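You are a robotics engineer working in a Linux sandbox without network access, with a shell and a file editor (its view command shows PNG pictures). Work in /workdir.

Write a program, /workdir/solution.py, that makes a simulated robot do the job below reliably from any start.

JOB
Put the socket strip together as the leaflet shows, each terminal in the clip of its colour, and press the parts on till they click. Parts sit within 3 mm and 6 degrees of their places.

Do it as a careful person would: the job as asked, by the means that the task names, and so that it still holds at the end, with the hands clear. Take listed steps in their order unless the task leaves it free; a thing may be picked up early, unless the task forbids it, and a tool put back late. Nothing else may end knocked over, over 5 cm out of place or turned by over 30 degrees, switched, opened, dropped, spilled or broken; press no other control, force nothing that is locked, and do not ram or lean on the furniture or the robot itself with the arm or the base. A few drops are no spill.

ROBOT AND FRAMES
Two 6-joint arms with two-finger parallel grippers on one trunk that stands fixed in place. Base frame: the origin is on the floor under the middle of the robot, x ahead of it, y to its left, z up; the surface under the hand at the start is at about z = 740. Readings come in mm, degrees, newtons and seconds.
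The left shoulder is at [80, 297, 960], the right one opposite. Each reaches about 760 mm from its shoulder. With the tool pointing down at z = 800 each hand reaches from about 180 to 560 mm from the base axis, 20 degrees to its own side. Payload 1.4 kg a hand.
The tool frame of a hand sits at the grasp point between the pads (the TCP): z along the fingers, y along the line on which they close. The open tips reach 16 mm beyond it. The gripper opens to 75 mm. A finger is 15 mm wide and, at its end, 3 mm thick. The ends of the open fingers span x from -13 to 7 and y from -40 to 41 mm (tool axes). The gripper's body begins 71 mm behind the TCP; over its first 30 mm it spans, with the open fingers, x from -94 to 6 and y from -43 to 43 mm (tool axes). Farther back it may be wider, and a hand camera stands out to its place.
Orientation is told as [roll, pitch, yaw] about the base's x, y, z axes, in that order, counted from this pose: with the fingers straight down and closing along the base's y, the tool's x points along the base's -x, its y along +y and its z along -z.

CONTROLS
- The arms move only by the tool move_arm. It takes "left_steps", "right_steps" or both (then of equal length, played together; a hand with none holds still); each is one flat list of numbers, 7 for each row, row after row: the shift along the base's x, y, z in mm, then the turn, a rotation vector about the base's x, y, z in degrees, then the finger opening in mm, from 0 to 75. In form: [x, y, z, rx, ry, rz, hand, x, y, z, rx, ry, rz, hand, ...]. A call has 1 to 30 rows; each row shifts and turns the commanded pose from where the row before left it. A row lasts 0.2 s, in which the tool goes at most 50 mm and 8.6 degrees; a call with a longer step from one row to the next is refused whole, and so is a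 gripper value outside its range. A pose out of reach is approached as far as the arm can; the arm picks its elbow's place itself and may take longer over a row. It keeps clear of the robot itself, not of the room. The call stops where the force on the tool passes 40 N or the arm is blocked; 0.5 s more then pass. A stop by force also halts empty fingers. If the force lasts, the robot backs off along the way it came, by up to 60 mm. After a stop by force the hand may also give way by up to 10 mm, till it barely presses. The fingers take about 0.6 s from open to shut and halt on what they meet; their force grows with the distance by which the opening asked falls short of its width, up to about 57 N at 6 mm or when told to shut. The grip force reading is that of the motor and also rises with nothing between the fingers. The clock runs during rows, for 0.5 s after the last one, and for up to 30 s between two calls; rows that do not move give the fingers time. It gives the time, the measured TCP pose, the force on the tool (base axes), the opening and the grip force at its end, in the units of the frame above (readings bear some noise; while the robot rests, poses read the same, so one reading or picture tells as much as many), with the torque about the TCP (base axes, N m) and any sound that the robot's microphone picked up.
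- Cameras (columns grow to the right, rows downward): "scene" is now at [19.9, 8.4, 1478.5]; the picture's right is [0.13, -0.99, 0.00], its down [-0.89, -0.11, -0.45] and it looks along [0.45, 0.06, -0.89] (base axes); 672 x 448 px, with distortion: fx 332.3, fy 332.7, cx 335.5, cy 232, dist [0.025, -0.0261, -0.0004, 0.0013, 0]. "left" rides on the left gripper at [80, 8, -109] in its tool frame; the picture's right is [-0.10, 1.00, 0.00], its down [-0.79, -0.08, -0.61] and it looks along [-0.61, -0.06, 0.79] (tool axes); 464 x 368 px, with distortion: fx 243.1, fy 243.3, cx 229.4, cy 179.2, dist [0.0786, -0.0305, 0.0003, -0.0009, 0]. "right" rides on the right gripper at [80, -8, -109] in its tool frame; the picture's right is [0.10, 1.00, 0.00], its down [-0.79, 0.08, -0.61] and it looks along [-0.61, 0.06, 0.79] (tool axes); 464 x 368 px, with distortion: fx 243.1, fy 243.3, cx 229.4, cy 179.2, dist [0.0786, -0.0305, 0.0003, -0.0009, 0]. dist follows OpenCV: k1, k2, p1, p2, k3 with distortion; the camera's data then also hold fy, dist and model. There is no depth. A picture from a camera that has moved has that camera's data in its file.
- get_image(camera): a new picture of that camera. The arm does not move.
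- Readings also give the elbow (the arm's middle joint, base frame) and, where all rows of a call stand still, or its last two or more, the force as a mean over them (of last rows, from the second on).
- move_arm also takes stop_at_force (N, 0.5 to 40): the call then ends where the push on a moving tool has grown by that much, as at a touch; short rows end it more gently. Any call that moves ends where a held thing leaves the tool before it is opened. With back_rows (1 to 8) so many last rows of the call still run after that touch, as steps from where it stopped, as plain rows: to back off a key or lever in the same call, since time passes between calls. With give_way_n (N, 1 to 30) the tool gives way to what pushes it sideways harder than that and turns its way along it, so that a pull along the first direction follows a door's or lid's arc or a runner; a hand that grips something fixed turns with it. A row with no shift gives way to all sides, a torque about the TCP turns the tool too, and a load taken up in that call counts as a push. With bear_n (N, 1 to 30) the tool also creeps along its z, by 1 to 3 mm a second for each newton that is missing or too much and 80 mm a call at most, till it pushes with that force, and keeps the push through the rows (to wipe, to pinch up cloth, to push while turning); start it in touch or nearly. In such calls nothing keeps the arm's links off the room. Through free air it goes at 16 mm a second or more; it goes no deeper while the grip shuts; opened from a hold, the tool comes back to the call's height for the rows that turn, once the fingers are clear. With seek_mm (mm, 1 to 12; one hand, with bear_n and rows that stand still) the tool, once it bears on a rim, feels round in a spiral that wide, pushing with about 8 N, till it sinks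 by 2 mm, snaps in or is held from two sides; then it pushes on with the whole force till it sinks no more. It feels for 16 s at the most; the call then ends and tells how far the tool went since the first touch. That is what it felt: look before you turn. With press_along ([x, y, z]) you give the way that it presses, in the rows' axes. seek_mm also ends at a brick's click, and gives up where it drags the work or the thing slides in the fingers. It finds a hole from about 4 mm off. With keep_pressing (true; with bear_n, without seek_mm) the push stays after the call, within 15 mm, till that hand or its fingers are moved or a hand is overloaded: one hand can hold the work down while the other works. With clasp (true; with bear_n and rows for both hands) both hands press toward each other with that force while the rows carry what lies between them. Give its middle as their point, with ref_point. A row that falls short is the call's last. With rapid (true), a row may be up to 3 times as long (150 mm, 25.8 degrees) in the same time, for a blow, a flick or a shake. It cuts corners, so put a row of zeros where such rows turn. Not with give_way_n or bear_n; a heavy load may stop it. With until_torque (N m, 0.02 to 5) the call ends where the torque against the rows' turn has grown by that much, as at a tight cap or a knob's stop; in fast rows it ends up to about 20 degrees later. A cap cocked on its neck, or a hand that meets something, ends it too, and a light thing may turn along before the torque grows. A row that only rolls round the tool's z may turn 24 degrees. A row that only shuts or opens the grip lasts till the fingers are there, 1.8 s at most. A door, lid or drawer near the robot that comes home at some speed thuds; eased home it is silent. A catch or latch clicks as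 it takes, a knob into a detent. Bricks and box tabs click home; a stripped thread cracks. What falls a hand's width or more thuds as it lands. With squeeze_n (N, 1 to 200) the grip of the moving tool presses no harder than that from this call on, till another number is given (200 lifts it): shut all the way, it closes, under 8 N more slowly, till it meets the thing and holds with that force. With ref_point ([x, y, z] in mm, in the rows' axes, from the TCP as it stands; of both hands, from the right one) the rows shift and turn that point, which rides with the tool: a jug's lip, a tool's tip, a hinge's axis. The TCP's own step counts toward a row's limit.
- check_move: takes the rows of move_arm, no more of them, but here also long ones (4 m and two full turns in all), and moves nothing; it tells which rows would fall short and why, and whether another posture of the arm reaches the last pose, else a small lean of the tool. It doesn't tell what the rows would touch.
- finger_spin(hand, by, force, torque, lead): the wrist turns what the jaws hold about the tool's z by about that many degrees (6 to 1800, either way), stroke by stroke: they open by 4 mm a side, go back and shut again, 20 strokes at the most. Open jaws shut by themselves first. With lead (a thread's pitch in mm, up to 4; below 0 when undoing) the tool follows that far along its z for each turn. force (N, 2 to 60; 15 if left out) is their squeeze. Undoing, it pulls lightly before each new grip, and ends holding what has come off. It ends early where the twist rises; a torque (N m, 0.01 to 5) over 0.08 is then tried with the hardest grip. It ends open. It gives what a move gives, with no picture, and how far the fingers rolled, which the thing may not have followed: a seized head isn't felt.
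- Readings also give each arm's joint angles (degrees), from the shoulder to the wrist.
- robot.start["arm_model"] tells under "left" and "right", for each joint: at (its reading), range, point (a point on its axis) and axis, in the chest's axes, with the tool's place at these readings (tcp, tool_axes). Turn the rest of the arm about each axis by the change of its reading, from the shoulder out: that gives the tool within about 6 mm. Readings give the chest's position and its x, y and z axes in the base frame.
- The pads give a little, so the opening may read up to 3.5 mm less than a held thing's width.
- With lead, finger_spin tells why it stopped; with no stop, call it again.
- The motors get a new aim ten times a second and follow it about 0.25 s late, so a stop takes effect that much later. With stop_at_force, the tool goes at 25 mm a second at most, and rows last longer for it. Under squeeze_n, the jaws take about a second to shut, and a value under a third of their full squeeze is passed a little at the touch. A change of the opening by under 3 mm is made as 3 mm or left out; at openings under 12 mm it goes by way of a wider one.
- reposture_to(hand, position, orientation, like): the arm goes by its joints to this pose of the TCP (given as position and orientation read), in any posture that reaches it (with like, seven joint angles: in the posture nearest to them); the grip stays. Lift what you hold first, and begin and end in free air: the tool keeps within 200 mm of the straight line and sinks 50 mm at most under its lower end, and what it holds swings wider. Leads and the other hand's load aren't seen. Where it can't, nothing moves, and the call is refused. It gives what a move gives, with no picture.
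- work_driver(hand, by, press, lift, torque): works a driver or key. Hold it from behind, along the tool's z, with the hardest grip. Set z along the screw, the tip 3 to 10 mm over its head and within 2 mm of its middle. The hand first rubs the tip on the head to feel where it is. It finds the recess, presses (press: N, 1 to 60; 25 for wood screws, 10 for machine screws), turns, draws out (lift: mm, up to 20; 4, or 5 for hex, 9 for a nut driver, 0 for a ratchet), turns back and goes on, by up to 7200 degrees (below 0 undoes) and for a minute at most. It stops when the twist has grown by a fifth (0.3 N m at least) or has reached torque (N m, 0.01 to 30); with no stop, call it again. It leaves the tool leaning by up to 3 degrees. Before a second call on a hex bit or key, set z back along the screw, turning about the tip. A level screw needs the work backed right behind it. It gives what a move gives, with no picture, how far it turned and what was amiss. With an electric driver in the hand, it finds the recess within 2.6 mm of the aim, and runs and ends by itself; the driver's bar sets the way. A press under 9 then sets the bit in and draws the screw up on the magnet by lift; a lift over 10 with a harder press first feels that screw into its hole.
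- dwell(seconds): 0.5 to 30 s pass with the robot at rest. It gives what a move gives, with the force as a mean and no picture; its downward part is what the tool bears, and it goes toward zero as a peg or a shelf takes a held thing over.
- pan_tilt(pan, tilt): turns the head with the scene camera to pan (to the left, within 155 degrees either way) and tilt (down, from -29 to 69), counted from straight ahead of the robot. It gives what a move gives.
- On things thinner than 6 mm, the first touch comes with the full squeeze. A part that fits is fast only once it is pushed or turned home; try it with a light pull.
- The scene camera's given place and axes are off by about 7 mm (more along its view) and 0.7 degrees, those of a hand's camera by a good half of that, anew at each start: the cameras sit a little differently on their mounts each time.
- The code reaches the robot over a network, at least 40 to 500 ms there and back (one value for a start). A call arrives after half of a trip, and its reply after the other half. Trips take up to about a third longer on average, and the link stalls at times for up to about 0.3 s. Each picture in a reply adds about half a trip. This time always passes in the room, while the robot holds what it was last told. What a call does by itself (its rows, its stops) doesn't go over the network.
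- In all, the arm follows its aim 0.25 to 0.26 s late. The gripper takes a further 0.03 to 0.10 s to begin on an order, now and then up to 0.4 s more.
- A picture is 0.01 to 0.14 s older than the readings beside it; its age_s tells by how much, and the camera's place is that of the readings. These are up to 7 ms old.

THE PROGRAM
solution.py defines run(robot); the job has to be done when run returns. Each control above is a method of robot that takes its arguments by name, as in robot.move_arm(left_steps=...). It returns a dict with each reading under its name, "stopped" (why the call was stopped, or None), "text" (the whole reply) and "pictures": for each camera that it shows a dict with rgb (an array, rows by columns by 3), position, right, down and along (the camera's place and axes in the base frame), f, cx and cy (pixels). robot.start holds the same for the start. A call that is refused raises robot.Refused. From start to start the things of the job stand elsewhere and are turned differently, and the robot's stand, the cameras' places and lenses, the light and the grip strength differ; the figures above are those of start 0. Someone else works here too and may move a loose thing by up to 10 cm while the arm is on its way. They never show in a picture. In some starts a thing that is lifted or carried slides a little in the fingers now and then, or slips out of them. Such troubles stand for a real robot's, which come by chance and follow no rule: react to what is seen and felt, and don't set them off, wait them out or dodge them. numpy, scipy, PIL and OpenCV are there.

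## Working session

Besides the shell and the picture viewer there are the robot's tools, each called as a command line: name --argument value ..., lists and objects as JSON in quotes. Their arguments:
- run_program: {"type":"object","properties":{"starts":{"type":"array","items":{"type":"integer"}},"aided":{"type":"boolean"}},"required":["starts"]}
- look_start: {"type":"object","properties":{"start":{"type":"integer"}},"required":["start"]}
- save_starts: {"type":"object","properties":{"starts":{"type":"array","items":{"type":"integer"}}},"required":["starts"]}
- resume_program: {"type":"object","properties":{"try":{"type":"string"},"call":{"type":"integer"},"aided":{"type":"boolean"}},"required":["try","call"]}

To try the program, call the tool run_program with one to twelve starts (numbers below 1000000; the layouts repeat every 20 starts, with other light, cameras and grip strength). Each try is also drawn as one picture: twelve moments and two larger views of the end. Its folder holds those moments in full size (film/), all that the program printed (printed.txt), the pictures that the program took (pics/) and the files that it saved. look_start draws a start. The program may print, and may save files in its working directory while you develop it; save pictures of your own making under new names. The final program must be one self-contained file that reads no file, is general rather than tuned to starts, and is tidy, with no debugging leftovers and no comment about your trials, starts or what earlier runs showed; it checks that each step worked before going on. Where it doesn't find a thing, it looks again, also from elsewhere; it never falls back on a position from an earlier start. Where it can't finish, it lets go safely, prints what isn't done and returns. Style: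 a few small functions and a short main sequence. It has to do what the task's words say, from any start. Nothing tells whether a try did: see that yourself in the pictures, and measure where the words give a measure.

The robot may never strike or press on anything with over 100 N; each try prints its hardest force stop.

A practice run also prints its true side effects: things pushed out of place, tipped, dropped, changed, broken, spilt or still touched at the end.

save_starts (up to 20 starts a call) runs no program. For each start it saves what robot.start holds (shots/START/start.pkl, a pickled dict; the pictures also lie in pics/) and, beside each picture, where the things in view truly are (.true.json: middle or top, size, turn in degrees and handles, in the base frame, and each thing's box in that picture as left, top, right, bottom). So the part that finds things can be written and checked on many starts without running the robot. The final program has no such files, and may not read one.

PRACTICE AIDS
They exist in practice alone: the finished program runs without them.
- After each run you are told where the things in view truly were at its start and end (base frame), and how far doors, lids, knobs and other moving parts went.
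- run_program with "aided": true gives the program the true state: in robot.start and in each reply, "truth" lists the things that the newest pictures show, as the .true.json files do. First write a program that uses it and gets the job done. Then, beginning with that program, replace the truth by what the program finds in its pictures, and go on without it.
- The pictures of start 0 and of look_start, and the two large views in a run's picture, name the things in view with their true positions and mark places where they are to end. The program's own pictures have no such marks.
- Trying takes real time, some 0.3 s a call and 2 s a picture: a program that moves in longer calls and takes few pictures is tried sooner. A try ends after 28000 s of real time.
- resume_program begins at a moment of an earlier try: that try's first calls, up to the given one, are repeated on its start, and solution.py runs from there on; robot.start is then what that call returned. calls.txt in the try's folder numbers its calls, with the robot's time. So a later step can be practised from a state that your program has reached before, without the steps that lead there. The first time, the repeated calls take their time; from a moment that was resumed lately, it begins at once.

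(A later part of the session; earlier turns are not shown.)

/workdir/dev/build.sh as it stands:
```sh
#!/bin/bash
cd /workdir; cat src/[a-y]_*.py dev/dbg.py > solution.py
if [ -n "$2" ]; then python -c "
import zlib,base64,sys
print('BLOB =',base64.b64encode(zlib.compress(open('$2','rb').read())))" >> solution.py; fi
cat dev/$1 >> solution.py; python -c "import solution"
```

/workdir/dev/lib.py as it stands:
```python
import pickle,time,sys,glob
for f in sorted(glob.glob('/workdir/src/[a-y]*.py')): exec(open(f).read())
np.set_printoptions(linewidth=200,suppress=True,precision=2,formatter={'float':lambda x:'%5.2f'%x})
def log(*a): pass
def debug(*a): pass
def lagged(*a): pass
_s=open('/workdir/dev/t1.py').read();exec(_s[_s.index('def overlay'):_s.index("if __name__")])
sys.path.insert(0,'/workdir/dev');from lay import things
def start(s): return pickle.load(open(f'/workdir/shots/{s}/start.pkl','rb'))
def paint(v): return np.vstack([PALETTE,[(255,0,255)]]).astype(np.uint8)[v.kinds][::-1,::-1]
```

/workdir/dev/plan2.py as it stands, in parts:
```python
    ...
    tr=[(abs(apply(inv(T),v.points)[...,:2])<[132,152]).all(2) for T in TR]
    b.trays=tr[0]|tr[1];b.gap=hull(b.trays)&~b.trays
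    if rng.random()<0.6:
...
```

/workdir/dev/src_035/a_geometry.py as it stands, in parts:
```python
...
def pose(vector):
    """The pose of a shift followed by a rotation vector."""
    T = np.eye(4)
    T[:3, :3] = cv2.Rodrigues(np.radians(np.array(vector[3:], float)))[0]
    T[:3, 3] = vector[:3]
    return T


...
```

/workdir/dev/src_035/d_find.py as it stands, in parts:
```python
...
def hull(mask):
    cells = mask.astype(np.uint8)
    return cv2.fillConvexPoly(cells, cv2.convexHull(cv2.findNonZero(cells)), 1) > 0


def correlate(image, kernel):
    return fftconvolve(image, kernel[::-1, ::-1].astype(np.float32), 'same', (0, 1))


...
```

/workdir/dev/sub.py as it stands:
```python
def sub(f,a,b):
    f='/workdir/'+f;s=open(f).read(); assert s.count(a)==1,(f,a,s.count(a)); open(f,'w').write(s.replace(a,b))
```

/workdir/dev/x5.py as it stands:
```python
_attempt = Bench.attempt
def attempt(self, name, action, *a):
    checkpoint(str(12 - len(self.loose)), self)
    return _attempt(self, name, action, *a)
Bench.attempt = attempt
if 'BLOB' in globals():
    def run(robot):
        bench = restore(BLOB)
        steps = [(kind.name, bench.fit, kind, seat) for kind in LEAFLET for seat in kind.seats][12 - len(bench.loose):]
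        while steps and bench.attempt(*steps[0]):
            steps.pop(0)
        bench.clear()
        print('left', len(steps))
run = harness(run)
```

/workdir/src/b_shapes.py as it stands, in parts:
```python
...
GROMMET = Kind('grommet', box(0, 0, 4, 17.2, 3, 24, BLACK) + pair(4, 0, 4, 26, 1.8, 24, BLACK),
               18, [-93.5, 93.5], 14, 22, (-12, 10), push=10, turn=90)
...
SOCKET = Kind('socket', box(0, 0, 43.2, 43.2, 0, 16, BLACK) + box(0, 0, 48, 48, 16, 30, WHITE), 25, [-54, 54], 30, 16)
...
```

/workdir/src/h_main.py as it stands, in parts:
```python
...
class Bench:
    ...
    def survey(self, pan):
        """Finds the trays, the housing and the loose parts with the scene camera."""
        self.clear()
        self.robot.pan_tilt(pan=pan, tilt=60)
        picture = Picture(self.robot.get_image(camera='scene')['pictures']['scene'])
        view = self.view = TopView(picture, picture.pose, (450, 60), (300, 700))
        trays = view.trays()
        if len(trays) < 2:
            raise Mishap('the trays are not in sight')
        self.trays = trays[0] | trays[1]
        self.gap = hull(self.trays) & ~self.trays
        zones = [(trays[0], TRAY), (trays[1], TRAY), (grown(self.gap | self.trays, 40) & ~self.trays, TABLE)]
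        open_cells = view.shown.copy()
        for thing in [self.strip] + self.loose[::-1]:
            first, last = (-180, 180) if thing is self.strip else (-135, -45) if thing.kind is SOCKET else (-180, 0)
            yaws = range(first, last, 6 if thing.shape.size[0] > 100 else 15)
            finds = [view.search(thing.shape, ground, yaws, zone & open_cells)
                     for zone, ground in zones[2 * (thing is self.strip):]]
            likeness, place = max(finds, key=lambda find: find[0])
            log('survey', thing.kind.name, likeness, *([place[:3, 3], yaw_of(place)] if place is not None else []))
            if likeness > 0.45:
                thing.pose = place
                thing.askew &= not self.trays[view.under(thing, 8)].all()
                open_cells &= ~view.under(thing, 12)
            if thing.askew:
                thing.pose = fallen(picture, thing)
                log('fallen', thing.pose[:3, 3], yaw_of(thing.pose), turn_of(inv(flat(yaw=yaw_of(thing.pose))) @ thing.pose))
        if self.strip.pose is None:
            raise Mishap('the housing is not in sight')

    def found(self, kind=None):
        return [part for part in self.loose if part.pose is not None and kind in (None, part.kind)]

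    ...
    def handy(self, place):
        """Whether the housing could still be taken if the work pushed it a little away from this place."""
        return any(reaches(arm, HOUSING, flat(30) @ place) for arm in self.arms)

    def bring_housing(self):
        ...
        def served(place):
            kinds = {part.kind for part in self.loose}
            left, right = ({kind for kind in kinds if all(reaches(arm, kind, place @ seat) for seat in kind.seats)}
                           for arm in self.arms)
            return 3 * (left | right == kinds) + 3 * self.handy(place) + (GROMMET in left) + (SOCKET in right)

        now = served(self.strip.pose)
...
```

```bash
cd /workdir; python - <<'E'
exec(open('dev/sub.py').read())
sub('src/d_find.py','''def correlate(''','''def span(mask):
    cells = mask.astype(np.uint8)
    return cv2.rectangle(cells, cv2.boundingRect(cells), 1, cv2.FILLED) > 0


def correlate(''')
sub('src/h_main.py',"self.gap = hull(self.trays) & ~self.trays","self.gap = span(self.trays) & ~self.trays")
sub('src/h_main.py','''            return 3 * (left | right == kinds) + 3 * self.handy(place) + (GROMMET in left) + (SOCKET in right)
''','''            direct = sum(part.kind in (left if part.pose[1, 3] > place[1, 3] else right) for part in self.found())
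            return 20 * (left | right == kinds) + 20 * self.handy(place) + direct
''')
sub('dev/plan2.py',"b.gap=hull(b.trays)","b.gap=span(b.trays)")
E
(timeout 560 python dev/plan2.py "range(0,20,2)" > /tmp/p0.txt 2>&1 &) ; timeout 560 python dev/plan2.py "range(1,20,2)" > /tmp/p1.txt 2>&1; sleep 5; cat /tmp/p0.txt /tmp/p1.txt | sort -n | cut -c1-260
```

```text
0 [ 1 -1] <hous l [401 119]>[337  80]> brl grl bll grl grl cal sol sor swr rol ror cor 12s
1 [4 9] <hous l [431 201]>[337 147]> brl grl bll grl grl cal sol sor swr rol ror cor 13s
2 [ 2 -6] <hous l [466  12]>[360  -2]> brl grl bll grl grl cal sor sor swr ror ror cor 13s
3 [ 24 -30] <hous l [527  19]>[390  -2]> brl grl bll grl grl <carr l [609 300]>[450 297]> cal sor sor swr ror ror <cove r [ 583 -288]>[ 435 -272]> cor 15s
4 [-7 -2] <hous l [451 171]>[352 110]> brl grl bll grl grl cal sol sor swr rol ror cor 12s
5 [ -9 -15] <hous r [421 -22]>[337  -2]> brl grl bll grl grl cal sor sor swr ror ror cor 12s
6 [12 21] <hous r [487 -29]>[390  -2]> brl grl bll grl grl <carr l [590 260]>[435 260]> cal sor sor swr ror ror <cove r [ 577 -295]>[ 435 -302]> cor 14s
7 [0 3] <hous l [437  88]>[337  35]> brl grl bll grl grl cal sor sor swr ror ror cor 13s
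8 [-20 -16] <hous l [441  61]>[345  27]> brl grl bll grl grl cal sor sor swr ror ror cor 12s
9 [-9  2] <hous l [431 128]>[337 102]> brl grl bll grl grl cal sol sor swr rol ror cor 12s
10 [-13  -8] <hous l [418 160]>[337  95]> brl grl bll grl grl cal sol sor swr rol ror cor 12s
11 [ 0 16] <hous l [528 171]>[405 170]> brl grl bll grl grl <carr l [611 472]>[480 440]> cal <sock r [540 -11]>[472   5]> sol <sock r [ 543 -170]>[472   5]> sol <swit r [542 -90]>[472   5]> swl rol <rock r [ 463 -132]>[472  -2]> rol <cove r [616 -80]>[382 177]
12 [ 0 12] <hous l [470 180]>[360 170]> brl grl bll grl grl cal sol sor <swit r [460 -94]>[465 -17]> swl rol rol <cove r [ 554 -111]>[412 -77]> col 15s
13 [ 21 -36] <hous l [387 136]>[337  57]> brl grl bll grl grl cal sor sor swr ror ror cor 12s
14 [  8 -11] brl grl bll grl grl cal sor sor swr ror ror cor 12s
15 [-17 -11] <hous l [454  29]>[352   5]> brl grl bll grl grl cal sor sor swr ror ror cor 13s
16 [-7  7] brl grl bll grl grl cal sor sor swr ror ror cor 12s
17 [13  4] brl grl bll grl grl cal sor sor swr ror ror cor 12s
18 [ -5 -13] <hous l [487  94]>[367  80]> brl grl bll grl grl <carr l [569 415]>[420 417]> cal sor sor swr ror ror cor 13s
19 [-4 11] <hous l [431 178]>[337 132]> brl grl bll grl grl cal sol sor swr rol ror cor 12s
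```

```bash
cd /workdir; grep "^11" /tmp/p1.txt | cut -c250-; (timeout 560 python dev/plan2.py "range(31,331,20)" > /tmp/p0.txt 2>&1 &) ; timeout 560 python dev/plan2.py "[s+k for k in (20,40,60,80,100) for s in (12,3,6,4,18,1)]" > /tmp/p1.txt 2>&1; sleep 1; grep -c . /tmp/p0.txt /tmp/p1.txt; cat /tmp/p0.txt /tmp/p1.txt | sed 's/\[[ 0-9-]*\]>\[[ 0-9-]*\]//g; s/brl grl bll grl grl/../' | cut -c1-230
```

```text
]>[382 177]> col 24s
/tmp/p0.txt:8
/tmp/p1.txt:30
31 [-4  3] <hous l > .. <carr l > cal <sock r > sol sor <swit r > swl rol <rock r > rol <cove r > <cove l > col 37s
51 [-6 -7] <hous l > .. <carr l > cal <sock r > sol sor <swit r > swl rol <rock r > rol <cove r > <cove l > col 38s
71 [0 6] <hous l > .. <carr l > cal <sock r > sol sor <swit r > swl rol <rock r > rol <cove r > <cove l > col 39s
91 [1 8] <hous l > .. <carr l > cal <sock r > sol <sock r > sol <swit r > swl rol <rock r > rol <cove r > <cove l > col 35s
111 [ -3 -10] <hous l > .. <carr l > cal <sock r > sol sor <swit r > swl rol <rock r > rol <cove r > <cove l > col 37s
131 [ 0 14] <hous l > .. <carr l > cal <sock r > sol <sock r > sol <swit r > swl rol <rock r > rol FAIL cover no arm can bring it to its place strip [446 151] parts [[645, -77]] 149s
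151 [-23 -13] <hous l > .. <carr l > cal <sock r > sol sor swr rol ror <cove r > cor 18s
171 [8 0] <hous l > .. <carr l > cal <sock r > sol sor <swit r > swl rol <rock r > rol <cove r > <cove l > col 38s
32 [10  9] <hous l > .. cal sol sor <hous l > swr rol rol <hous l > <cove r > col 14s
23 [6 2] <hous l > .. <carr l > cal sor sor swr ror ror cor 14s
26 [-23 -36] <hous r > .. cal sor sor swr ror ror cor 12s
24 [16  4] <hous l > .. <carr l > cal sol sor swr rol ror <cove r > cor 15s
38 [17  1] <hous l > .. <carr l > cal sor sor swr rol ror <cove r > cor 14s
21 [ 4 18] <hous l > .. cal sol sor swl rol rol cor 13s
52 [-9  2] <hous l > .. cal sol sor swr rol rol <hous l > cor 13s
43 [2 8] <hous l > .. <carr l > cal sor sor swr ror ror cor 14s
46 [-6 14] <hous r > .. <carr l > cal sor sor swr ror ror cor 14s
44 [17  1] <hous l > .. <carr l > cal sol sor swr rol ror <cove r > cor 14s
58 [-6  1] <hous l > .. <carr l > cal sor sor swr rol ror cor 13s
41 [-14   3] <hous l > .. cal sol sor swl rol rol cor 13s
72 [-12   0] <hous l > .. cal sol sor swr rol rol <hous l > cor 13s
63 [ 8 27] <hous l > .. <carr l > cal sor sor swr ror ror cor 14s
66 [ 6 -6] <hous r > .. <carr l > cal sor sor swr ror ror cor 13s
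64 [-6 -2] <hous l > .. cal sol sor swr rol ror cor 12s
78 [-8  4] <hous l > .. <carr l > cal sol sor swr rol ror cor 13s
61 [ -6 -12] <hous l > .. cal sol sor swr rol ror cor 12s
92 [-29 -12] <hous l > .. cal sol sor swr rol ror cor 12s
83 [-17  -5] <hous l > .. <carr l > cal sor sor swr ror ror cor 14s
86 [-19  -3] <hous r > .. cal sor sor swr ror ror cor 12s
84 [-18  -4] <hous l > .. cal sol sor swr rol ror cor 12s
98 [-13 -14] <hous l > .. cal sor sor swr ror ror cor 12s
81 [6 9] <hous l > .. cal sol sor swr rol rol cor 13s
112 [-15  11] <hous l > .. cal sol sor swr rol rol <hous l > cor 13s
103 [ 13 -15] <hous l > .. <carr l > cal sor sor swr ror ror cor 14s
106 [10  3] <hous r > .. <carr l > cal sor sor swr ror ror <cove r > cor 15s
104 [6 6] <hous l > .. <carr l > cal sol sor swr rol ror <hous l > <cove r > cor 15s
118 [-6  5] <hous l > .. <carr l > cal sol sor swr rol ror cor 14s
101 [ -9 -24] <hous l > .. cal sol sor swr rol ror cor 12s
```

```bash
cd /workdir; pkill -f plan2.py; cp -r src dev/src_040; dev/build.sh x5.py
```

```text
(no output)
```

run_program --starts '[111,131,151,112,113,114,115,116,117,118,119,123]' --aided true

```text
start 111: the program ran to its end; ended at 1465 s after 755 calls; force stops 0; side effects: none; picture: runs/040_start111/film.png
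truly, at the start (base frame, mm): socket housing middle [528.0, 155.0, 759.0], turned -99.0 degrees; cable grommet middle [498.0, 475.0, 756.0], turned -76.0 degrees; cable grommet middle [519.0, 387.0, 756.0], turned -76.0 degrees; brown terminal middle [458.0, 346.0, 752.0], turned -76.0 degrees; green terminal middle [424.0, 482.0, 752.0], turned -76.0 degrees; blue terminal middle [441.0, 414.0, 752.0], turned -76.0 degrees; carrier frame middle [611.0, 456.0, 751.0], turned -76.0 degrees; socket module middle [540.0, -28.0, 759.0], turned -89.0 degrees; socket module middle [543.0, -187.0, 759.0], turned -89.0 degrees; switch module middle [542.0, -107.0, 757.0], turned -89.0 degrees; switch rocker middle [461.0, -69.0, 750.0], turned -89.0 degrees; switch rocker middle [463.0, -149.0, 750.0], turned -89.0 degrees; cover frame middle [616.0, -97.0, 750.0], turned -88.0 degrees; green terminal tray middle [538.0, 438.0, 746.0], turned -76.0 degrees; spray rose middle [690.0, -455.0, 754.0], turned -90.0 degrees
truly, at the end (base frame, mm): socket housing middle [466.0, 114.0, 759.0], turned -105.0 degrees; cable grommet middle [441.0, 24.0, 766.0], turned -105.0 degrees; carrier frame middle [466.0, 114.0, 779.0], turned -105.0 degrees; socket module middle [480.0, 166.0, 785.0], turned -106.0 degrees; socket module middle [452.0, 61.0, 785.0], turned -106.0 degrees; switch module middle [466.0, 114.0, 784.0], turned -105.0 degrees; switch rocker middle [469.0, 125.0, 797.0], turned -104.0 degrees; switch rocker middle [463.0, 102.0, 797.0], turned -105.0 degrees; cover frame middle [575.0, 131.0, 746.0], turned -91.0 degrees; green terminal tray middle [538.0, 438.0, 746.0], turned -76.0 degrees
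cover: the cover is not where it was
cover: the cover is not where it was
cover: the cover is not where it was
cover: the cover is not where it was
cover: the cover is not where it was
cover: the cover is not where it was
cover: the cover is not where it was
cover: the cover is not where it was
cover: the cover is not where it was
cover: the cover is not where it was
not done: cover

start 131: the program ran to its end; ended at 767 s after 385 calls; force stops 0; side effects: none; picture: runs/040_start131/film.png
truly, at the start (base frame, mm): socket housing middle [528.0, 155.0, 759.0], turned -99.0 degrees; cable grommet middle [498.0, 475.0, 756.0], turned -76.0 degrees; cable grommet middle [519.0, 387.0, 756.0], turned -76.0 degrees; brown terminal middle [458.0, 346.0, 752.0], turned -76.0 degrees; green terminal middle [424.0, 482.0, 752.0], turned -76.0 degrees; blue terminal middle [441.0, 414.0, 752.0], turned -76.0 degrees; carrier frame middle [611.0, 456.0, 751.0], turned -76.0 degrees; socket module middle [540.0, -28.0, 759.0], turned -89.0 degrees; socket module middle [543.0, -187.0, 759.0], turned -89.0 degrees; switch module middle [542.0, -107.0, 757.0], turned -89.0 degrees; switch rocker middle [461.0, -69.0, 750.0], turned -89.0 degrees; switch rocker middle [463.0, -149.0, 750.0], turned -89.0 degrees; cover frame middle [616.0, -97.0, 750.0], turned -88.0 degrees; green terminal tray middle [538.0, 438.0, 746.0], turned -76.0 degrees
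truly, at the end (base frame, mm): socket housing middle [429.0, 139.0, 759.0], turned -89.0 degrees; cable grommet middle [427.0, 233.0, 766.0], turned -88.0 degrees; cable grommet middle [431.0, 45.0, 766.0], turned -89.0 degrees; brown terminal middle [428.0, 189.0, 753.0], turned -88.0 degrees; green terminal middle [429.0, 139.0, 753.0], turned -89.0 degrees; blue terminal middle [430.0, 89.0, 753.0], turned -90.0 degrees; carrier frame middle [502.0, 426.0, 751.0], turned -93.0 degrees; socket module middle [540.0, -28.0, 759.0], turned -89.0 degrees; socket module middle [543.0, -187.0, 759.0], turned -89.0 degrees; switch module middle [542.0, -107.0, 757.0], turned -89.0 degrees; switch rocker middle [461.0, -69.0, 750.0], turned -89.0 degrees; switch rocker middle [463.0, -149.0, 750.0], turned -89.0 degrees; cover frame middle [616.0, -97.0, 750.0], turned -88.0 degrees; green terminal tray middle [538.0, 438.0, 746.0], turned -76.0 degrees
carrier: the grasp missed
carrier: the grasp missed
carrier: the grasp missed
carrier: the grasp missed
carrier: the grasp missed
carrier: the grasp missed
carrier: the grasp missed
carrier: the grasp missed
carrier: the grasp missed
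carrier: the grasp missed
not done: carrier, socket, socket, switch, rocker, rocker, cover

start 151: the program ran to its end; ended at 1033 s after 564 calls; force stops 0; side effects: none; picture: runs/040_start151/film.png
truly, at the start (base frame, mm): socket housing middle [528.0, 155.0, 759.0], turned -99.0 degrees; cable grommet middle [498.0, 475.0, 756.0], turned -76.0 degrees; cable grommet middle [519.0, 387.0, 756.0], turned -76.0 degrees; brown terminal middle [458.0, 346.0, 752.0], turned -76.0 degrees; green terminal middle [424.0, 482.0, 752.0], turned -76.0 degrees; blue terminal middle [441.0, 414.0, 752.0], turned -76.0 degrees; carrier frame middle [611.0, 456.0, 751.0], turned -76.0 degrees; socket module middle [540.0, -28.0, 759.0], turned -89.0 degrees; socket module middle [543.0, -187.0, 759.0], turned -89.0 degrees; switch module middle [542.0, -107.0, 757.0], turned -89.0 degrees; switch rocker middle [461.0, -69.0, 750.0], turned -89.0 degrees; switch rocker middle [463.0, -149.0, 750.0], turned -89.0 degrees; cover frame middle [616.0, -97.0, 750.0], turned -88.0 degrees; green terminal tray middle [538.0, 438.0, 746.0], turned -76.0 degrees; spray rose middle [690.0, -455.0, 754.0], turned -90.0 degrees
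truly, at the end (base frame, mm): socket housing middle [442.0, 118.0, 759.0], turned -91.0 degrees; carrier frame middle [442.0, 118.0, 779.0], turned 89.0 degrees; socket module middle [443.0, 172.0, 785.0], turned -91.0 degrees; socket module middle [441.0, 64.0, 785.0], turned -91.0 degrees; switch rocker middle [442.0, 130.0, 797.0], turned -90.0 degrees; switch rocker middle [442.0, 106.0, 797.0], turned -91.0 degrees; cover frame middle [442.0, 118.0, 792.0], turned -91.0 degrees; green terminal tray middle [538.0, 438.0, 746.0], turned -76.0 degrees
cover: the cover is not where it was
the socket strip is together

start 112: the program ran to its end; ended at 1141 s after 640 calls; force stops 0; side effects: none; picture: runs/040_start112/film.png
truly, at the start (base frame, mm): socket housing middle [471.0, 168.0, 759.0], turned -122.0 degrees; cable grommet middle [457.0, 508.0, 756.0], turned -99.0 degrees; cable grommet middle [443.0, 419.0, 756.0], turned -99.0 degrees; brown terminal middle [370.0, 405.0, 752.0], turned -99.0 degrees; green terminal middle [391.0, 543.0, 752.0], turned -99.0 degrees; blue terminal middle [381.0, 474.0, 752.0], turned -99.0 degrees; carrier frame middle [554.0, 448.0, 751.0], turned -99.0 degrees; socket module middle [476.0, -28.0, 759.0], turned -100.0 degrees; socket module middle [447.0, -185.0, 759.0], turned -100.0 degrees; switch module middle [461.0, -107.0, 757.0], turned -100.0 degrees; switch rocker middle [390.0, -53.0, 750.0], turned -100.0 degrees; switch rocker middle [375.0, -131.0, 750.0], turned -100.0 degrees; cover frame middle [555.0, -124.0, 750.0], turned -100.0 degrees; green terminal tray middle [479.0, 459.0, 746.0], turned -99.0 degrees; green module tray middle [481.0, -110.0, 746.0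], turned -100.0 degrees; spray rose middle [640.0, -455.0, 754.0], turned -90.0 degrees
truly, at the end (base frame, mm): socket housing middle [419.0, 129.0, 759.0], turned -101.0 degrees; cable grommet middle [400.0, 37.0, 766.0], turned -101.0 degrees; carrier frame middle [419.0, 129.0, 779.0], turned 79.0 degrees; socket module middle [429.0, 182.0, 785.0], turned -101.0 degrees; socket module middle [408.0, 76.0, 785.0], turned -102.0 degrees; switch module middle [419.0, 129.0, 784.0], turned -101.0 degrees; switch rocker middle [421.0, 141.0, 797.0], turned -101.0 degrees; switch rocker middle [416.0, 117.0, 797.0], turned -103.0 degrees; cover frame middle [419.0, 129.0, 792.0], turned -101.0 degrees; green terminal tray middle [480.0, 459.0, 746.0], turned -99.0 degrees
the socket strip is together

start 113: the program ran to its end; ended at 843 s after 417 calls; force stops 0; side effects: none; picture: runs/040_start113/film.png
truly, at the start (base frame, mm): socket housing middle [366.0, 173.0, 759.0], turned -127.0 degrees; cable grommet middle [378.0, 517.0, 756.0], turned -89.0 degrees; cable grommet middle [379.0, 427.0, 756.0], turned -89.0 degrees; brown terminal middle [310.0, 401.0, 752.0], turned -89.0 degrees; green terminal middle [307.0, 541.0, 752.0], turned -89.0 degrees; blue terminal middle [308.0, 471.0, 752.0], turned -89.0 degrees; carrier frame middle [483.0, 474.0, 751.0], turned -89.0 degrees; socket module middle [391.0, -68.0, 759.0], turned -89.0 degrees; socket module middle [394.0, -228.0, 759.0], turned -89.0 degrees; switch module middle [393.0, -148.0, 757.0], turned -89.0 degrees; switch rocker middle [312.0, -110.0, 750.0], turned -89.0 degrees; switch rocker middle [313.0, -190.0, 750.0], turned -89.0 degrees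; cover frame middle [488.0, -147.0, 750.0], turned -89.0 degrees; green module tray middle [413.0, -148.0, 746.0], turned -89.0 degrees; green terminal tray middle [408.0, 472.0, 746.0], turned -89.0 degrees
truly, at the end (base frame, mm): socket housing middle [368.0, 92.0, 759.0], turned -88.0 degrees; cable grommet middle [372.0, -2.0, 766.0], turned -88.0 degrees; carrier frame middle [368.0, 92.0, 779.0], turned 92.0 degrees; socket module middle [365.0, 146.0, 785.0], turned -88.0 degrees; socket module middle [370.0, 38.0, 785.0], turned -89.0 degrees; switch module middle [368.0, 92.0, 784.0], turned -87.0 degrees; switch rocker middle [367.0, 104.0, 797.0], turned -88.0 degrees; switch rocker middle [368.0, 80.0, 797.0], turned -89.0 degrees; cover frame middle [368.0, 92.0, 792.0], turned -88.0 degrees; green terminal tray middle [408.0, 472.0, 746.0], turned -89.0 degrees; spray rose middle [540.0, -455.0, 754.0], turned -90.0 degrees; swirl ring middle [540.0, -530.0, 754.0], turned -90.0 degrees; new cartridge middle [535.0, -610.0, 764.0], turned -90.0 degrees; white parts tray middle [600.0, -530.0, 746.0], turned -90.0 degrees; green module tray middle [413.0, -148.0, 746.0], turned -89.0 degrees
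the socket strip is together

start 114: the program ran to its end; ended at 801 s after 477 calls; force stops 0; side effects: none; picture: runs/040_start114/film.png
truly, at the start (base frame, mm): socket housing middle [360.0, 55.0, 759.0], turned -93.0 degrees; cable grommet middle [381.0, 377.0, 756.0], turned -89.0 degrees; cable grommet middle [383.0, 287.0, 756.0], turned -89.0 degrees; brown terminal middle [314.0, 261.0, 752.0], turned -89.0 degrees; green terminal middle [311.0, 401.0, 752.0], turned -89.0 degrees; blue terminal middle [312.0, 331.0, 752.0], turned -89.0 degrees; carrier frame middle [487.0, 334.0, 751.0], turned -89.0 degrees; socket module middle [362.0, -115.0, 759.0], turned -92.0 degrees; socket module middle [356.0, -275.0, 759.0], turned -92.0 degrees; switch module middle [359.0, -195.0, 757.0], turned -92.0 degrees; switch rocker middle [281.0, -152.0, 750.0], turned -92.0 degrees; switch rocker middle [278.0, -231.0, 750.0], turned -92.0 degrees; cover frame middle [454.0, -198.0, 750.0], turned -92.0 degrees; green module tray middle [379.0, -195.0, 746.0], turned -92.0 degrees; green terminal tray middle [412.0, 333.0, 746.0], turned -89.0 degrees; socket leaflet middle [680.0, 60.0, 873.0], turned -90.0 degrees
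truly, at the end (base frame, mm): socket housing middle [392.0, 43.0, 759.0], turned -92.0 degrees; cable grommet middle [389.0, -51.0, 766.0], turned -91.0 degrees; brown terminal middle [394.0, 93.0, 753.0], turned -92.0 degrees; green terminal middle [392.0, 43.0, 753.0], turned -93.0 degrees; blue terminal middle [390.0, -7.0, 753.0], turned -93.0 degrees; carrier frame middle [392.0, 43.0, 779.0], turned -92.0 degrees; socket module middle [390.0, -11.0, 785.0], turned -92.0 degrees; socket module middle [394.0, 97.0, 785.0], turned -92.0 degrees; switch module middle [392.0, 43.0, 784.0], turned -91.0 degrees; switch rocker middle [392.0, 31.0, 797.0], turned -93.0 degrees; switch rocker middle [392.0, 55.0, 797.0], turned -93.0 degrees; cover frame middle [392.0, 43.0, 792.0], turned -92.0 degrees; green terminal tray middle [412.0, 333.0, 746.0], turned -89.0 degrees; spray rose middle [540.0, -555.0, 754.0], turned -90.0 degrees; green module tray middle [379.0, -195.0, 746.0], turned -92.0 degrees; swirl ring middle [540.0, -630.0, 754.0], turned -90.0 degrees
the socket strip is together

start 115: the program ran to its end; ended at 770 s after 463 calls; force stops 0; side effects: none; picture: runs/040_start115/film.png
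truly, at the start (base frame, mm): socket housing middle [472.0, 42.0, 759.0], turned -61.0 degrees; cable grommet middle [447.0, 388.0, 756.0], turned -88.0 degrees; cable grommet middle [450.0, 298.0, 756.0], turned -88.0 degrees; brown terminal middle [381.0, 271.0, 752.0], turned -88.0 degrees; green terminal middle [376.0, 411.0, 752.0], turned -88.0 degrees; blue terminal middle [379.0, 341.0, 752.0], turned -88.0 degrees; carrier frame middle [562.0, 340.0, 751.0], turned 79.0 degrees; socket module middle [457.0, -148.0, 759.0], turned -87.0 degrees; socket module middle [466.0, -307.0, 759.0], turned -87.0 degrees; switch module middle [462.0, -227.0, 757.0], turned -87.0 degrees; switch rocker middle [380.0, -192.0, 750.0], turned -87.0 degrees; switch rocker middle [384.0, -272.0, 750.0], turned -87.0 degrees; cover frame middle [556.0, -222.0, 750.0], turned -87.0 degrees; green terminal tray middle [478.0, 345.0, 746.0], turned -88.0 degrees; green module tray middle [482.0, -226.0, 746.0], turned -87.0 degrees; spray rose middle [640.0, -555.0, 754.0], turned -90.0 degrees
truly, at the end (base frame, mm): socket housing middle [399.0, -3.0, 759.0], turned -89.0 degrees; cable grommet middle [400.0, -97.0, 766.0], turned -91.0 degrees; brown terminal middle [398.0, 47.0, 753.0], turned -88.0 degrees; green terminal middle [399.0, -3.0, 753.0], turned 90.0 degrees; blue terminal middle [399.0, -53.0, 753.0], turned -91.0 degrees; carrier frame middle [399.0, -3.0, 779.0], turned -89.0 degrees; socket module middle [399.0, -57.0, 785.0], turned -90.0 degrees; socket module middle [398.0, 51.0, 785.0], turned -90.0 degrees; switch module middle [399.0, -3.0, 784.0], turned -90.0 degrees; switch rocker middle [399.0, -15.0, 797.0], turned -91.0 degrees; switch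 rocker middle [399.0, 9.0, 797.0], turned -90.0 degrees; cover frame middle [399.0, -3.0, 792.0], turned -90.0 degrees; green terminal tray middle [478.0, 345.0, 746.0], turned -88.0 degrees; green module tray middle [482.0, -227.0, 746.0], turned -87.0 degrees; spray rose middle [640.0, -555.0, 754.0], turned -90.0 degrees
housing: the housing is not where it was
the socket strip is together

start 116: the program ran to its end; ended at 997 s after 497 calls; force stops 0; side effects: none; picture: runs/040_start116/film.png
truly, at the start (base frame, mm): socket housing middle [372.0, 61.0, 759.0], turned -96.0 degrees; cable grommet middle [343.0, 363.0, 756.0], turned -85.0 degrees; cable grommet middle [350.0, 273.0, 756.0], turned -85.0 degrees; brown terminal middle [283.0, 242.0, 752.0], turned -85.0 degrees; green terminal middle [271.0, 381.0, 752.0], turned -85.0 degrees; blue terminal middle [277.0, 312.0, 752.0], turned -85.0 degrees; carrier frame middle [451.0, 327.0, 751.0], turned -85.0 degrees; socket module middle [388.0, -132.0, 759.0], turned -93.0 degrees; socket module middle [380.0, -291.0, 759.0], turned -93.0 degrees; switch module middle [384.0, -212.0, 757.0], turned -93.0 degrees; switch rocker middle [306.0, -167.0, 750.0], turned -93.0 degrees; switch rocker middle [302.0, -247.0, 750.0], turned -93.0 degrees; cover frame middle [479.0, -217.0, 750.0], turned -93.0 degrees; green terminal tray middle [376.0, 320.0, 746.0], turned -85.0 degrees; green module tray middle [404.0, -213.0, 746.0], turned -93.0 degrees; socket leaflet middle [680.0, 45.0, 873.0], turned -90.0 degrees
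truly, at the end (base frame, mm): socket housing middle [399.0, 47.0, 759.0], turned -95.0 degrees; cable grommet middle [391.0, -46.0, 766.0], turned -95.0 degrees; brown terminal middle [403.0, 97.0, 753.0], turned -95.0 degrees; green terminal middle [399.0, 47.0, 753.0], turned 85.0 degrees; blue terminal middle [394.0, -3.0, 753.0], turned -96.0 degrees; carrier frame middle [399.0, 47.0, 779.0], turned -95.0 degrees; socket module middle [394.0, -7.0, 785.0], turned -96.0 degrees; socket module middle [403.0, 101.0, 785.0], turned -94.0 degrees; switch module middle [399.0, 47.0, 784.0], turned -95.0 degrees; switch rocker middle [398.0, 35.0, 797.0], turned -96.0 degrees; switch rocker middle [400.0, 59.0, 797.0], turned -95.0 degrees; cover frame middle [399.0, 47.0, 792.0], turned -95.0 degrees; green terminal tray middle [376.0, 320.0, 746.0], turned -85.0 degrees; green module tray middle [404.0, -213.0, 746.0], turned -93.0 degrees; spray rose middle [540.0, -555.0, 754.0], turned -90.0 degrees; swirl ring middle [540.0, -630.0, 754.0], turned -90.0 degrees
brown terminal: the brown terminal is not where it was
carrier: it slipped out of the fingers
the socket strip is together

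start 117: the program ran to its end; ended at 1264 s after 616 calls; force stops 0; side effects: none; picture: runs/040_start117/film.png
truly, at the start (base frame, mm): socket housing middle [412.0, 53.0, 759.0], turned -74.0 degrees; cable grommet middle [402.0, 392.0, 756.0], turned -100.0 degrees; cable grommet middle [387.0, 303.0, 756.0], turned -100.0 degrees; brown terminal middle [314.0, 290.0, 752.0], turned -100.0 degrees; green terminal middle [338.0, 428.0, 752.0], turned -100.0 degrees; blue terminal middle [326.0, 359.0, 752.0], turned -100.0 degrees; carrier frame middle [498.0, 330.0, 751.0], turned -100.0 degrees; socket module middle [437.0, -133.0, 759.0], turned -95.0 degrees; socket module middle [422.0, -293.0, 759.0], turned -95.0 degrees; switch module middle [429.0, -213.0, 757.0], turned -95.0 degrees; switch rocker middle [353.0, -166.0, 750.0], turned -95.0 degrees; switch rocker middle [346.0, -245.0, 750.0], turned -95.0 degrees; cover frame middle [524.0, -222.0, 750.0], turned -95.0 degrees; green terminal tray middle [424.0, 342.0, 746.0], turned -100.0 degrees; green module tray middle [449.0, -215.0, 746.0], turned -95.0 degrees; socket leaflet middle [730.0, 163.0, 873.0], turned -92.0 degrees
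truly, at the end (base frame, mm): socket housing middle [453.0, 45.0, 759.0], turned -75.0 degrees; cable grommet middle [430.0, 136.0, 766.0], turned -75.0 degrees; cable grommet middle [478.0, -46.0, 766.0], turned -75.0 degrees; brown terminal middle [440.0, 93.0, 753.0], turned -74.0 degrees; green terminal middle [453.0, 45.0, 753.0], turned 104.0 degrees; blue terminal middle [466.0, -3.0, 753.0], turned 104.0 degrees; carrier frame middle [453.0, 45.0, 779.0], turned -75.0 degrees; socket module middle [467.0, -7.0, 785.0], turned -75.0 degrees; socket module middle [439.0, 97.0, 785.0], turned -75.0 degrees; switch module middle [453.0, 45.0, 784.0], turned -75.0 degrees; switch rocker middle [456.0, 33.0, 797.0], turned -77.0 degrees; switch rocker middle [450.0, 57.0, 797.0], turned -75.0 degrees; cover frame middle [453.0, 45.0, 792.0], turned -75.0 degrees; green terminal tray middle [424.0, 342.0, 746.0], turned -100.0 degrees; green module tray middle [449.0, -215.0, 746.0], turned -95.0 degrees; spray rose middle [590.0, -555.0, 754.0], turned -90.0 degrees
the socket strip is together

start 118: the program ran to its end; ended at 876 s after 453 calls; force stops 0; side effects: none; picture: runs/040_start118/film.png
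truly, at the start (base frame, mm): socket housing middle [493.0, 108.0, 759.0], turned -98.0 degrees; cable grommet middle [469.0, 471.0, 756.0], turned -89.0 degrees; cable grommet middle [471.0, 381.0, 756.0], turned -89.0 degrees; brown terminal middle [402.0, 354.0, 752.0], turned -89.0 degrees; green terminal middle [398.0, 494.0, 752.0], turned -89.0 degrees; blue terminal middle [400.0, 424.0, 752.0], turned -89.0 degrees; carrier frame middle [575.0, 429.0, 751.0], turned -89.0 degrees; socket module middle [456.0, -73.0, 759.0], turned -89.0 degrees; socket module middle [457.0, -233.0, 759.0], turned -89.0 degrees; switch module middle [456.0, -153.0, 757.0], turned -89.0 degrees; switch rocker middle [376.0, -114.0, 750.0], turned -89.0 degrees; switch rocker middle [377.0, -194.0, 750.0], turned -89.0 degrees; cover frame middle [551.0, -152.0, 750.0], turned -89.0 degrees; green terminal tray middle [500.0, 427.0, 746.0], turned -89.0 degrees; green module tray middle [476.0, -153.0, 746.0], turned -89.0 degrees; spray rose middle [640.0, -505.0, 754.0], turned -90.0 degrees
truly, at the end (base frame, mm): socket housing middle [392.0, 76.0, 759.0], turned -88.0 degrees; cable grommet middle [395.0, -18.0, 766.0], turned -88.0 degrees; brown terminal middle [390.0, 126.0, 753.0], turned -87.0 degrees; green terminal middle [392.0, 76.0, 753.0], turned 91.0 degrees; blue terminal middle [393.0, 26.0, 753.0], turned 90.0 degrees; carrier frame middle [392.0, 76.0, 779.0], turned 92.0 degrees; socket module middle [390.0, 130.0, 785.0], turned -88.0 degrees; socket module middle [393.0, 22.0, 785.0], turned -89.0 degrees; switch module middle [392.0, 76.0, 784.0], turned -89.0 degrees; switch rocker middle [392.0, 88.0, 797.0], turned -89.0 degrees; switch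 rocker middle [392.0, 64.0, 797.0], turned -90.0 degrees; cover frame middle [392.0, 76.0, 792.0], turned -88.0 degrees; green terminal tray middle [500.0, 427.0, 746.0], turned -89.0 degrees
socket: no arm can bring it to its place
the socket strip is together

start 119: the program ran to its end; ended at 815 s after 453 calls; force stops 0; side effects: none; picture: runs/040_start119/film.png
truly, at the start (base frame, mm): socket housing middle [436.0, 167.0, 759.0], turned -114.0 degrees; cable grommet middle [396.0, 521.0, 756.0], turned -93.0 degrees; cable grommet middle [391.0, 431.0, 756.0], turned -93.0 degrees; brown terminal middle [319.0, 411.0, 752.0], turned -93.0 degrees; green terminal middle [327.0, 550.0, 752.0], turned -93.0 degrees; blue terminal middle [323.0, 480.0, 752.0], turned -93.0 degrees; carrier frame middle [498.0, 470.0, 751.0], turned -93.0 degrees; socket module middle [415.0, -59.0, 759.0], turned -96.0 degrees; socket module middle [399.0, -218.0, 759.0], turned -96.0 degrees; switch module middle [407.0, -138.0, 757.0], turned -96.0 degrees; switch rocker middle [332.0, -90.0, 750.0], turned -96.0 degrees; switch rocker middle [323.0, -170.0, 750.0], turned -96.0 degrees; cover frame middle [501.0, -148.0, 750.0], turned -96.0 degrees; green module tray middle [427.0, -140.0, 746.0], turned -96.0 degrees; green terminal tray middle [423.0, 475.0, 746.0], turned -93.0 degrees
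truly, at the end (base frame, mm): socket housing middle [362.0, 102.0, 759.0], turned -90.0 degrees; carrier frame middle [362.0, 102.0, 779.0], turned 90.0 degrees; socket module middle [361.0, 156.0, 785.0], turned -90.0 degrees; socket module middle [362.0, 48.0, 785.0], turned -90.0 degrees; switch module middle [362.0, 102.0, 784.0], turned -89.0 degrees; switch rocker middle [362.0, 114.0, 797.0], turned -89.0 degrees; switch rocker middle [362.0, 90.0, 797.0], turned -91.0 degrees; cover frame middle [362.0, 102.0, 792.0], turned -90.0 degrees; green terminal tray middle [423.0, 475.0, 746.0], turned -93.0 degrees; spray rose middle [590.0, -455.0, 754.0], turned -90.0 degrees; swirl ring middle [590.0, -530.0, 754.0], turned -90.0 degrees; new cartridge middle [585.0, -610.0, 764.0], turned -90.0 degrees; green module tray middle [427.0, -140.0, 746.0], turned -96.0 degrees
the socket strip is together

start 123: the program ran to its end; ended at 767 s after 455 calls; force stops 0; side effects: none; picture: runs/040_start123/film.png
truly, at the start (base frame, mm): socket housing middle [503.0, 50.0, 759.0], turned -59.0 degrees; cable grommet middle [478.0, 371.0, 756.0], turned -88.0 degrees; cable grommet middle [482.0, 281.0, 756.0], turned -88.0 degrees; brown terminal middle [413.0, 253.0, 752.0], turned -88.0 degrees; green terminal middle [407.0, 393.0, 752.0], turned -88.0 degrees; blue terminal middle [410.0, 323.0, 752.0], turned -88.0 degrees; carrier frame middle [585.0, 331.0, 751.0], turned -88.0 degrees; socket module middle [478.0, -164.0, 759.0], turned -99.0 degrees; socket module middle [453.0, -322.0, 759.0], turned -99.0 degrees; switch module middle [465.0, -243.0, 757.0], turned -99.0 degrees; switch rocker middle [393.0,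 -191.0, 750.0], turned -99.0 degrees; switch rocker middle [380.0, -270.0, 750.0], turned -99.0 degrees; cover frame middle [559.0, -258.0, 750.0], turned -99.0 degrees; green module tray middle [485.0, -247.0, 746.0], turned -99.0 degrees; green terminal tray middle [510.0, 327.0, 746.0], turned -88.0 degrees
truly, at the end (base frame, mm): socket housing middle [391.0, 9.0, 759.0], turned -89.0 degrees; cable grommet middle [393.0, -85.0, 766.0], turned -89.0 degrees; brown terminal middle [391.0, 59.0, 753.0], turned -88.0 degrees; green terminal middle [391.0, 9.0, 753.0], turned -89.0 degrees; blue terminal middle [392.0, -41.0, 753.0], turned -91.0 degrees; carrier frame middle [391.0, 9.0, 779.0], turned -89.0 degrees; socket module middle [392.0, -45.0, 785.0], turned -89.0 degrees; socket module middle [390.0, 63.0, 785.0], turned -89.0 degrees; switch module middle [391.0, 9.0, 784.0], turned -89.0 degrees; switch rocker middle [391.0, 21.0, 797.0], turned -90.0 degrees; switch rocker middle [391.0, -3.0, 797.0], turned -90.0 degrees; cover frame middle [391.0, 9.0, 792.0], turned -89.0 degrees; green terminal tray middle [510.0, 327.0, 746.0], turned -88.0 degrees; green module tray middle [485.0, -247.0, 746.0], turned -99.0 degrees
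the socket strip is together
```

```bash
cd /workdir; python dev/hd.py 040 | cut -c1-220; python dev/mv.py 040 | cut -c1-150 | grep "|"
```

```text
040_start111 {'snap': 9} seated 11 worst [0.9 0.  1. ] [] Fmax 23
040_start112 {'snap': 10} seated 12 worst [1.2 0.  2. ] [] Fmax 27
040_start113 {'snap': 10} seated 12 worst [1.1 0.  1. ] [] Fmax 25
040_start114 {'snap': 10} seated 12 worst [0.9 0.  1. ] [] Fmax 23
040_start115 {'snap': 10} seated 12 worst [0.9 0.  2. ] [] Fmax 27
040_start116 {'snap': 10} seated 12 worst [0.7 0.  1. ] [] Fmax 23
040_start117 {'snap': 10} seated 12 worst [1.4 0.  2. ] [] Fmax 24
040_start118 {'snap': 10} seated 12 worst [0.9 0.  2. ] [] Fmax 24
040_start119 {'snap': 10} seated 12 worst [1.1 0.  1. ] [] Fmax 26
040_start123 {'snap': 10} seated 12 worst [0.9 0.  2. ] [] Fmax 22
040_start131 {'snap': 3} seated 5 worst [0.6 0.  1. ] [] Fmax 22
040_start151 {'snap': 10} seated 12 worst [0.9 0.  1. ] [] Fmax 22
040_start116 | [15] brown terminal 99mm dyaw -1 z744 tilt0
040_start151 | [484] cover frame 69mm dyaw 0 z744 tilt0
```

```bash
cd /workdir && wc -l src/*.py && grep -E "===|MISHAP|served|survey|closed" runs/040_start131/log.txt | tail -60
```

```text
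   89 src/a_geometry.py
  114 src/b_shapes.py
  207 src/c_vision.py
  104 src/d_find.py
  173 src/e_arm.py
  120 src/f_look.py
  170 src/g_work.py
  201 src/h_main.py
 1178 total
[311] survey socket 0.70 [544.82 -22.22 744.  ] -90.00
[311] survey carrier 0.62 [498.54 438.3  744.  ] -90.00
[311] === fit carrier left 3.00 [  0. -15.  90.] [  0. -15.  90.]
[318] closed 0.00 59.0
[319] MISHAP carrier the grasp missed
[323] survey housing 0.79 [433.23 146.4  740.  ] -90.00
[323] survey cover 0.77 [623.89 -95.35 744.  ] -90.00
[323] survey rocker 0.99 [463.98 -66.5  744.  ] -90.00
[323] survey rocker 0.97 [ 463.99 -147.75  744.  ] -90.00
[323] survey switch 0.94 [ 545.86 -104.01  744.  ] -90.00
[323] survey socket 0.72 [ 547.2  -187.12  744.  ] -90.00
[323] survey socket 0.67 [544.84 -23.95 744.  ] -90.00
[323] survey carrier 0.63 [508.36 438.65 744.  ] -90.00
[323] === fit carrier left 3.00 [  0. -15.  90.] [  0. -15.  90.]
[330] closed 0.00 59.0
[331] MISHAP carrier the grasp missed
[335] survey housing 0.79 [433.22 146.4  740.  ] -90.00
[335] survey cover 0.76 [623.89 -95.35 744.  ] -90.00
[335] survey rocker 0.99 [463.98 -66.5  744.  ] -90.00
[335] survey rocker 0.97 [ 463.99 -147.75  744.  ] -90.00
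[335] survey switch 0.95 [ 545.86 -104.01  744.  ] -90.00
[335] survey socket 0.72 [ 547.2  -187.12  744.  ] -90.00
[335] survey socket 0.67 [544.84 -23.95 744.  ] -90.00
[335] survey carrier 0.61 [517.78 438.63 744.  ] -96.00
[335] === fit carrier left 3.00 [  0. -15.  84.] [  0. -15.  90.]
[344] closed 0.00 59.0
[345] MISHAP carrier the grasp missed
[349] survey housing 0.79 [433.22 146.4  740.  ] -90.00
[349] survey cover 0.77 [623.89 -95.35 744.  ] -90.00
[349] survey rocker 0.99 [463.98 -66.5  744.  ] -90.00
[349] survey rocker 0.97 [ 463.99 -147.75  744.  ] -90.00
[349] survey switch 0.95 [ 545.86 -104.01  744.  ] -90.00
[349] survey socket 0.72 [ 547.2  -187.12  744.  ] -90.00
[349] survey socket 0.67 [544.84 -23.95 744.  ] -90.00
[349] survey carrier 0.61 [520.24 436.18 744.  ] -96.00
[349] === fit carrier left 3.00 [  0. -15.  84.] [  0. -15.  90.]
[356] closed 0.00 59.0
[357] MISHAP carrier the grasp missed
[361] survey housing 0.78 [433.15 144.62 740.  ] -90.00
[361] survey cover 0.77 [621.37 -95.11 744.  ] -90.00
[361] survey rocker 0.98 [463.93 -68.72 744.  ] -90.00
[361] survey rocker 0.97 [ 463.93 -149.98  744.  ] -90.00
[361] survey switch 0.93 [ 545.76 -108.37  744.  ] -90.00
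[361] survey socket 0.74 [ 544.68 -188.94  744.  ] -90.00
[361] survey socket 0.69 [542.32 -25.72 744.  ] -90.00
[361] survey carrier 0.64 [532.82 434.08 744.  ] -90.00
[361] === fit carrier left 3.65 [  0. -15.  90.] [  0. -15.  90.]
[370] closed 0.00 59.0
[371] MISHAP carrier the grasp missed
[375] survey housing 0.78 [435.56 148.06 740.  ] -90.00
[375] survey cover 0.76 [626.34 -93.15 744.  ] -90.00
[375] survey rocker 0.98 [466.43 -64.28 744.  ] -90.00
[375] survey rocker 0.98 [ 466.44 -145.54  744.  ] -90.00
[375] survey switch 0.96 [ 548.26 -104.57  744.  ] -90.00
[375] survey socket 0.71 [ 547.18 -185.39  744.  ] -90.00
[375] survey socket 0.70 [544.82 -22.22 744.  ] -90.00
[375] survey carrier 0.62 [535.33 438.29 744.  ] -90.00
[375] === fit carrier left 3.82 [  0. -15.  90.] [  0. -15.  90.]
[382] closed 0.00 59.0
[383] MISHAP carrier the grasp missed
```

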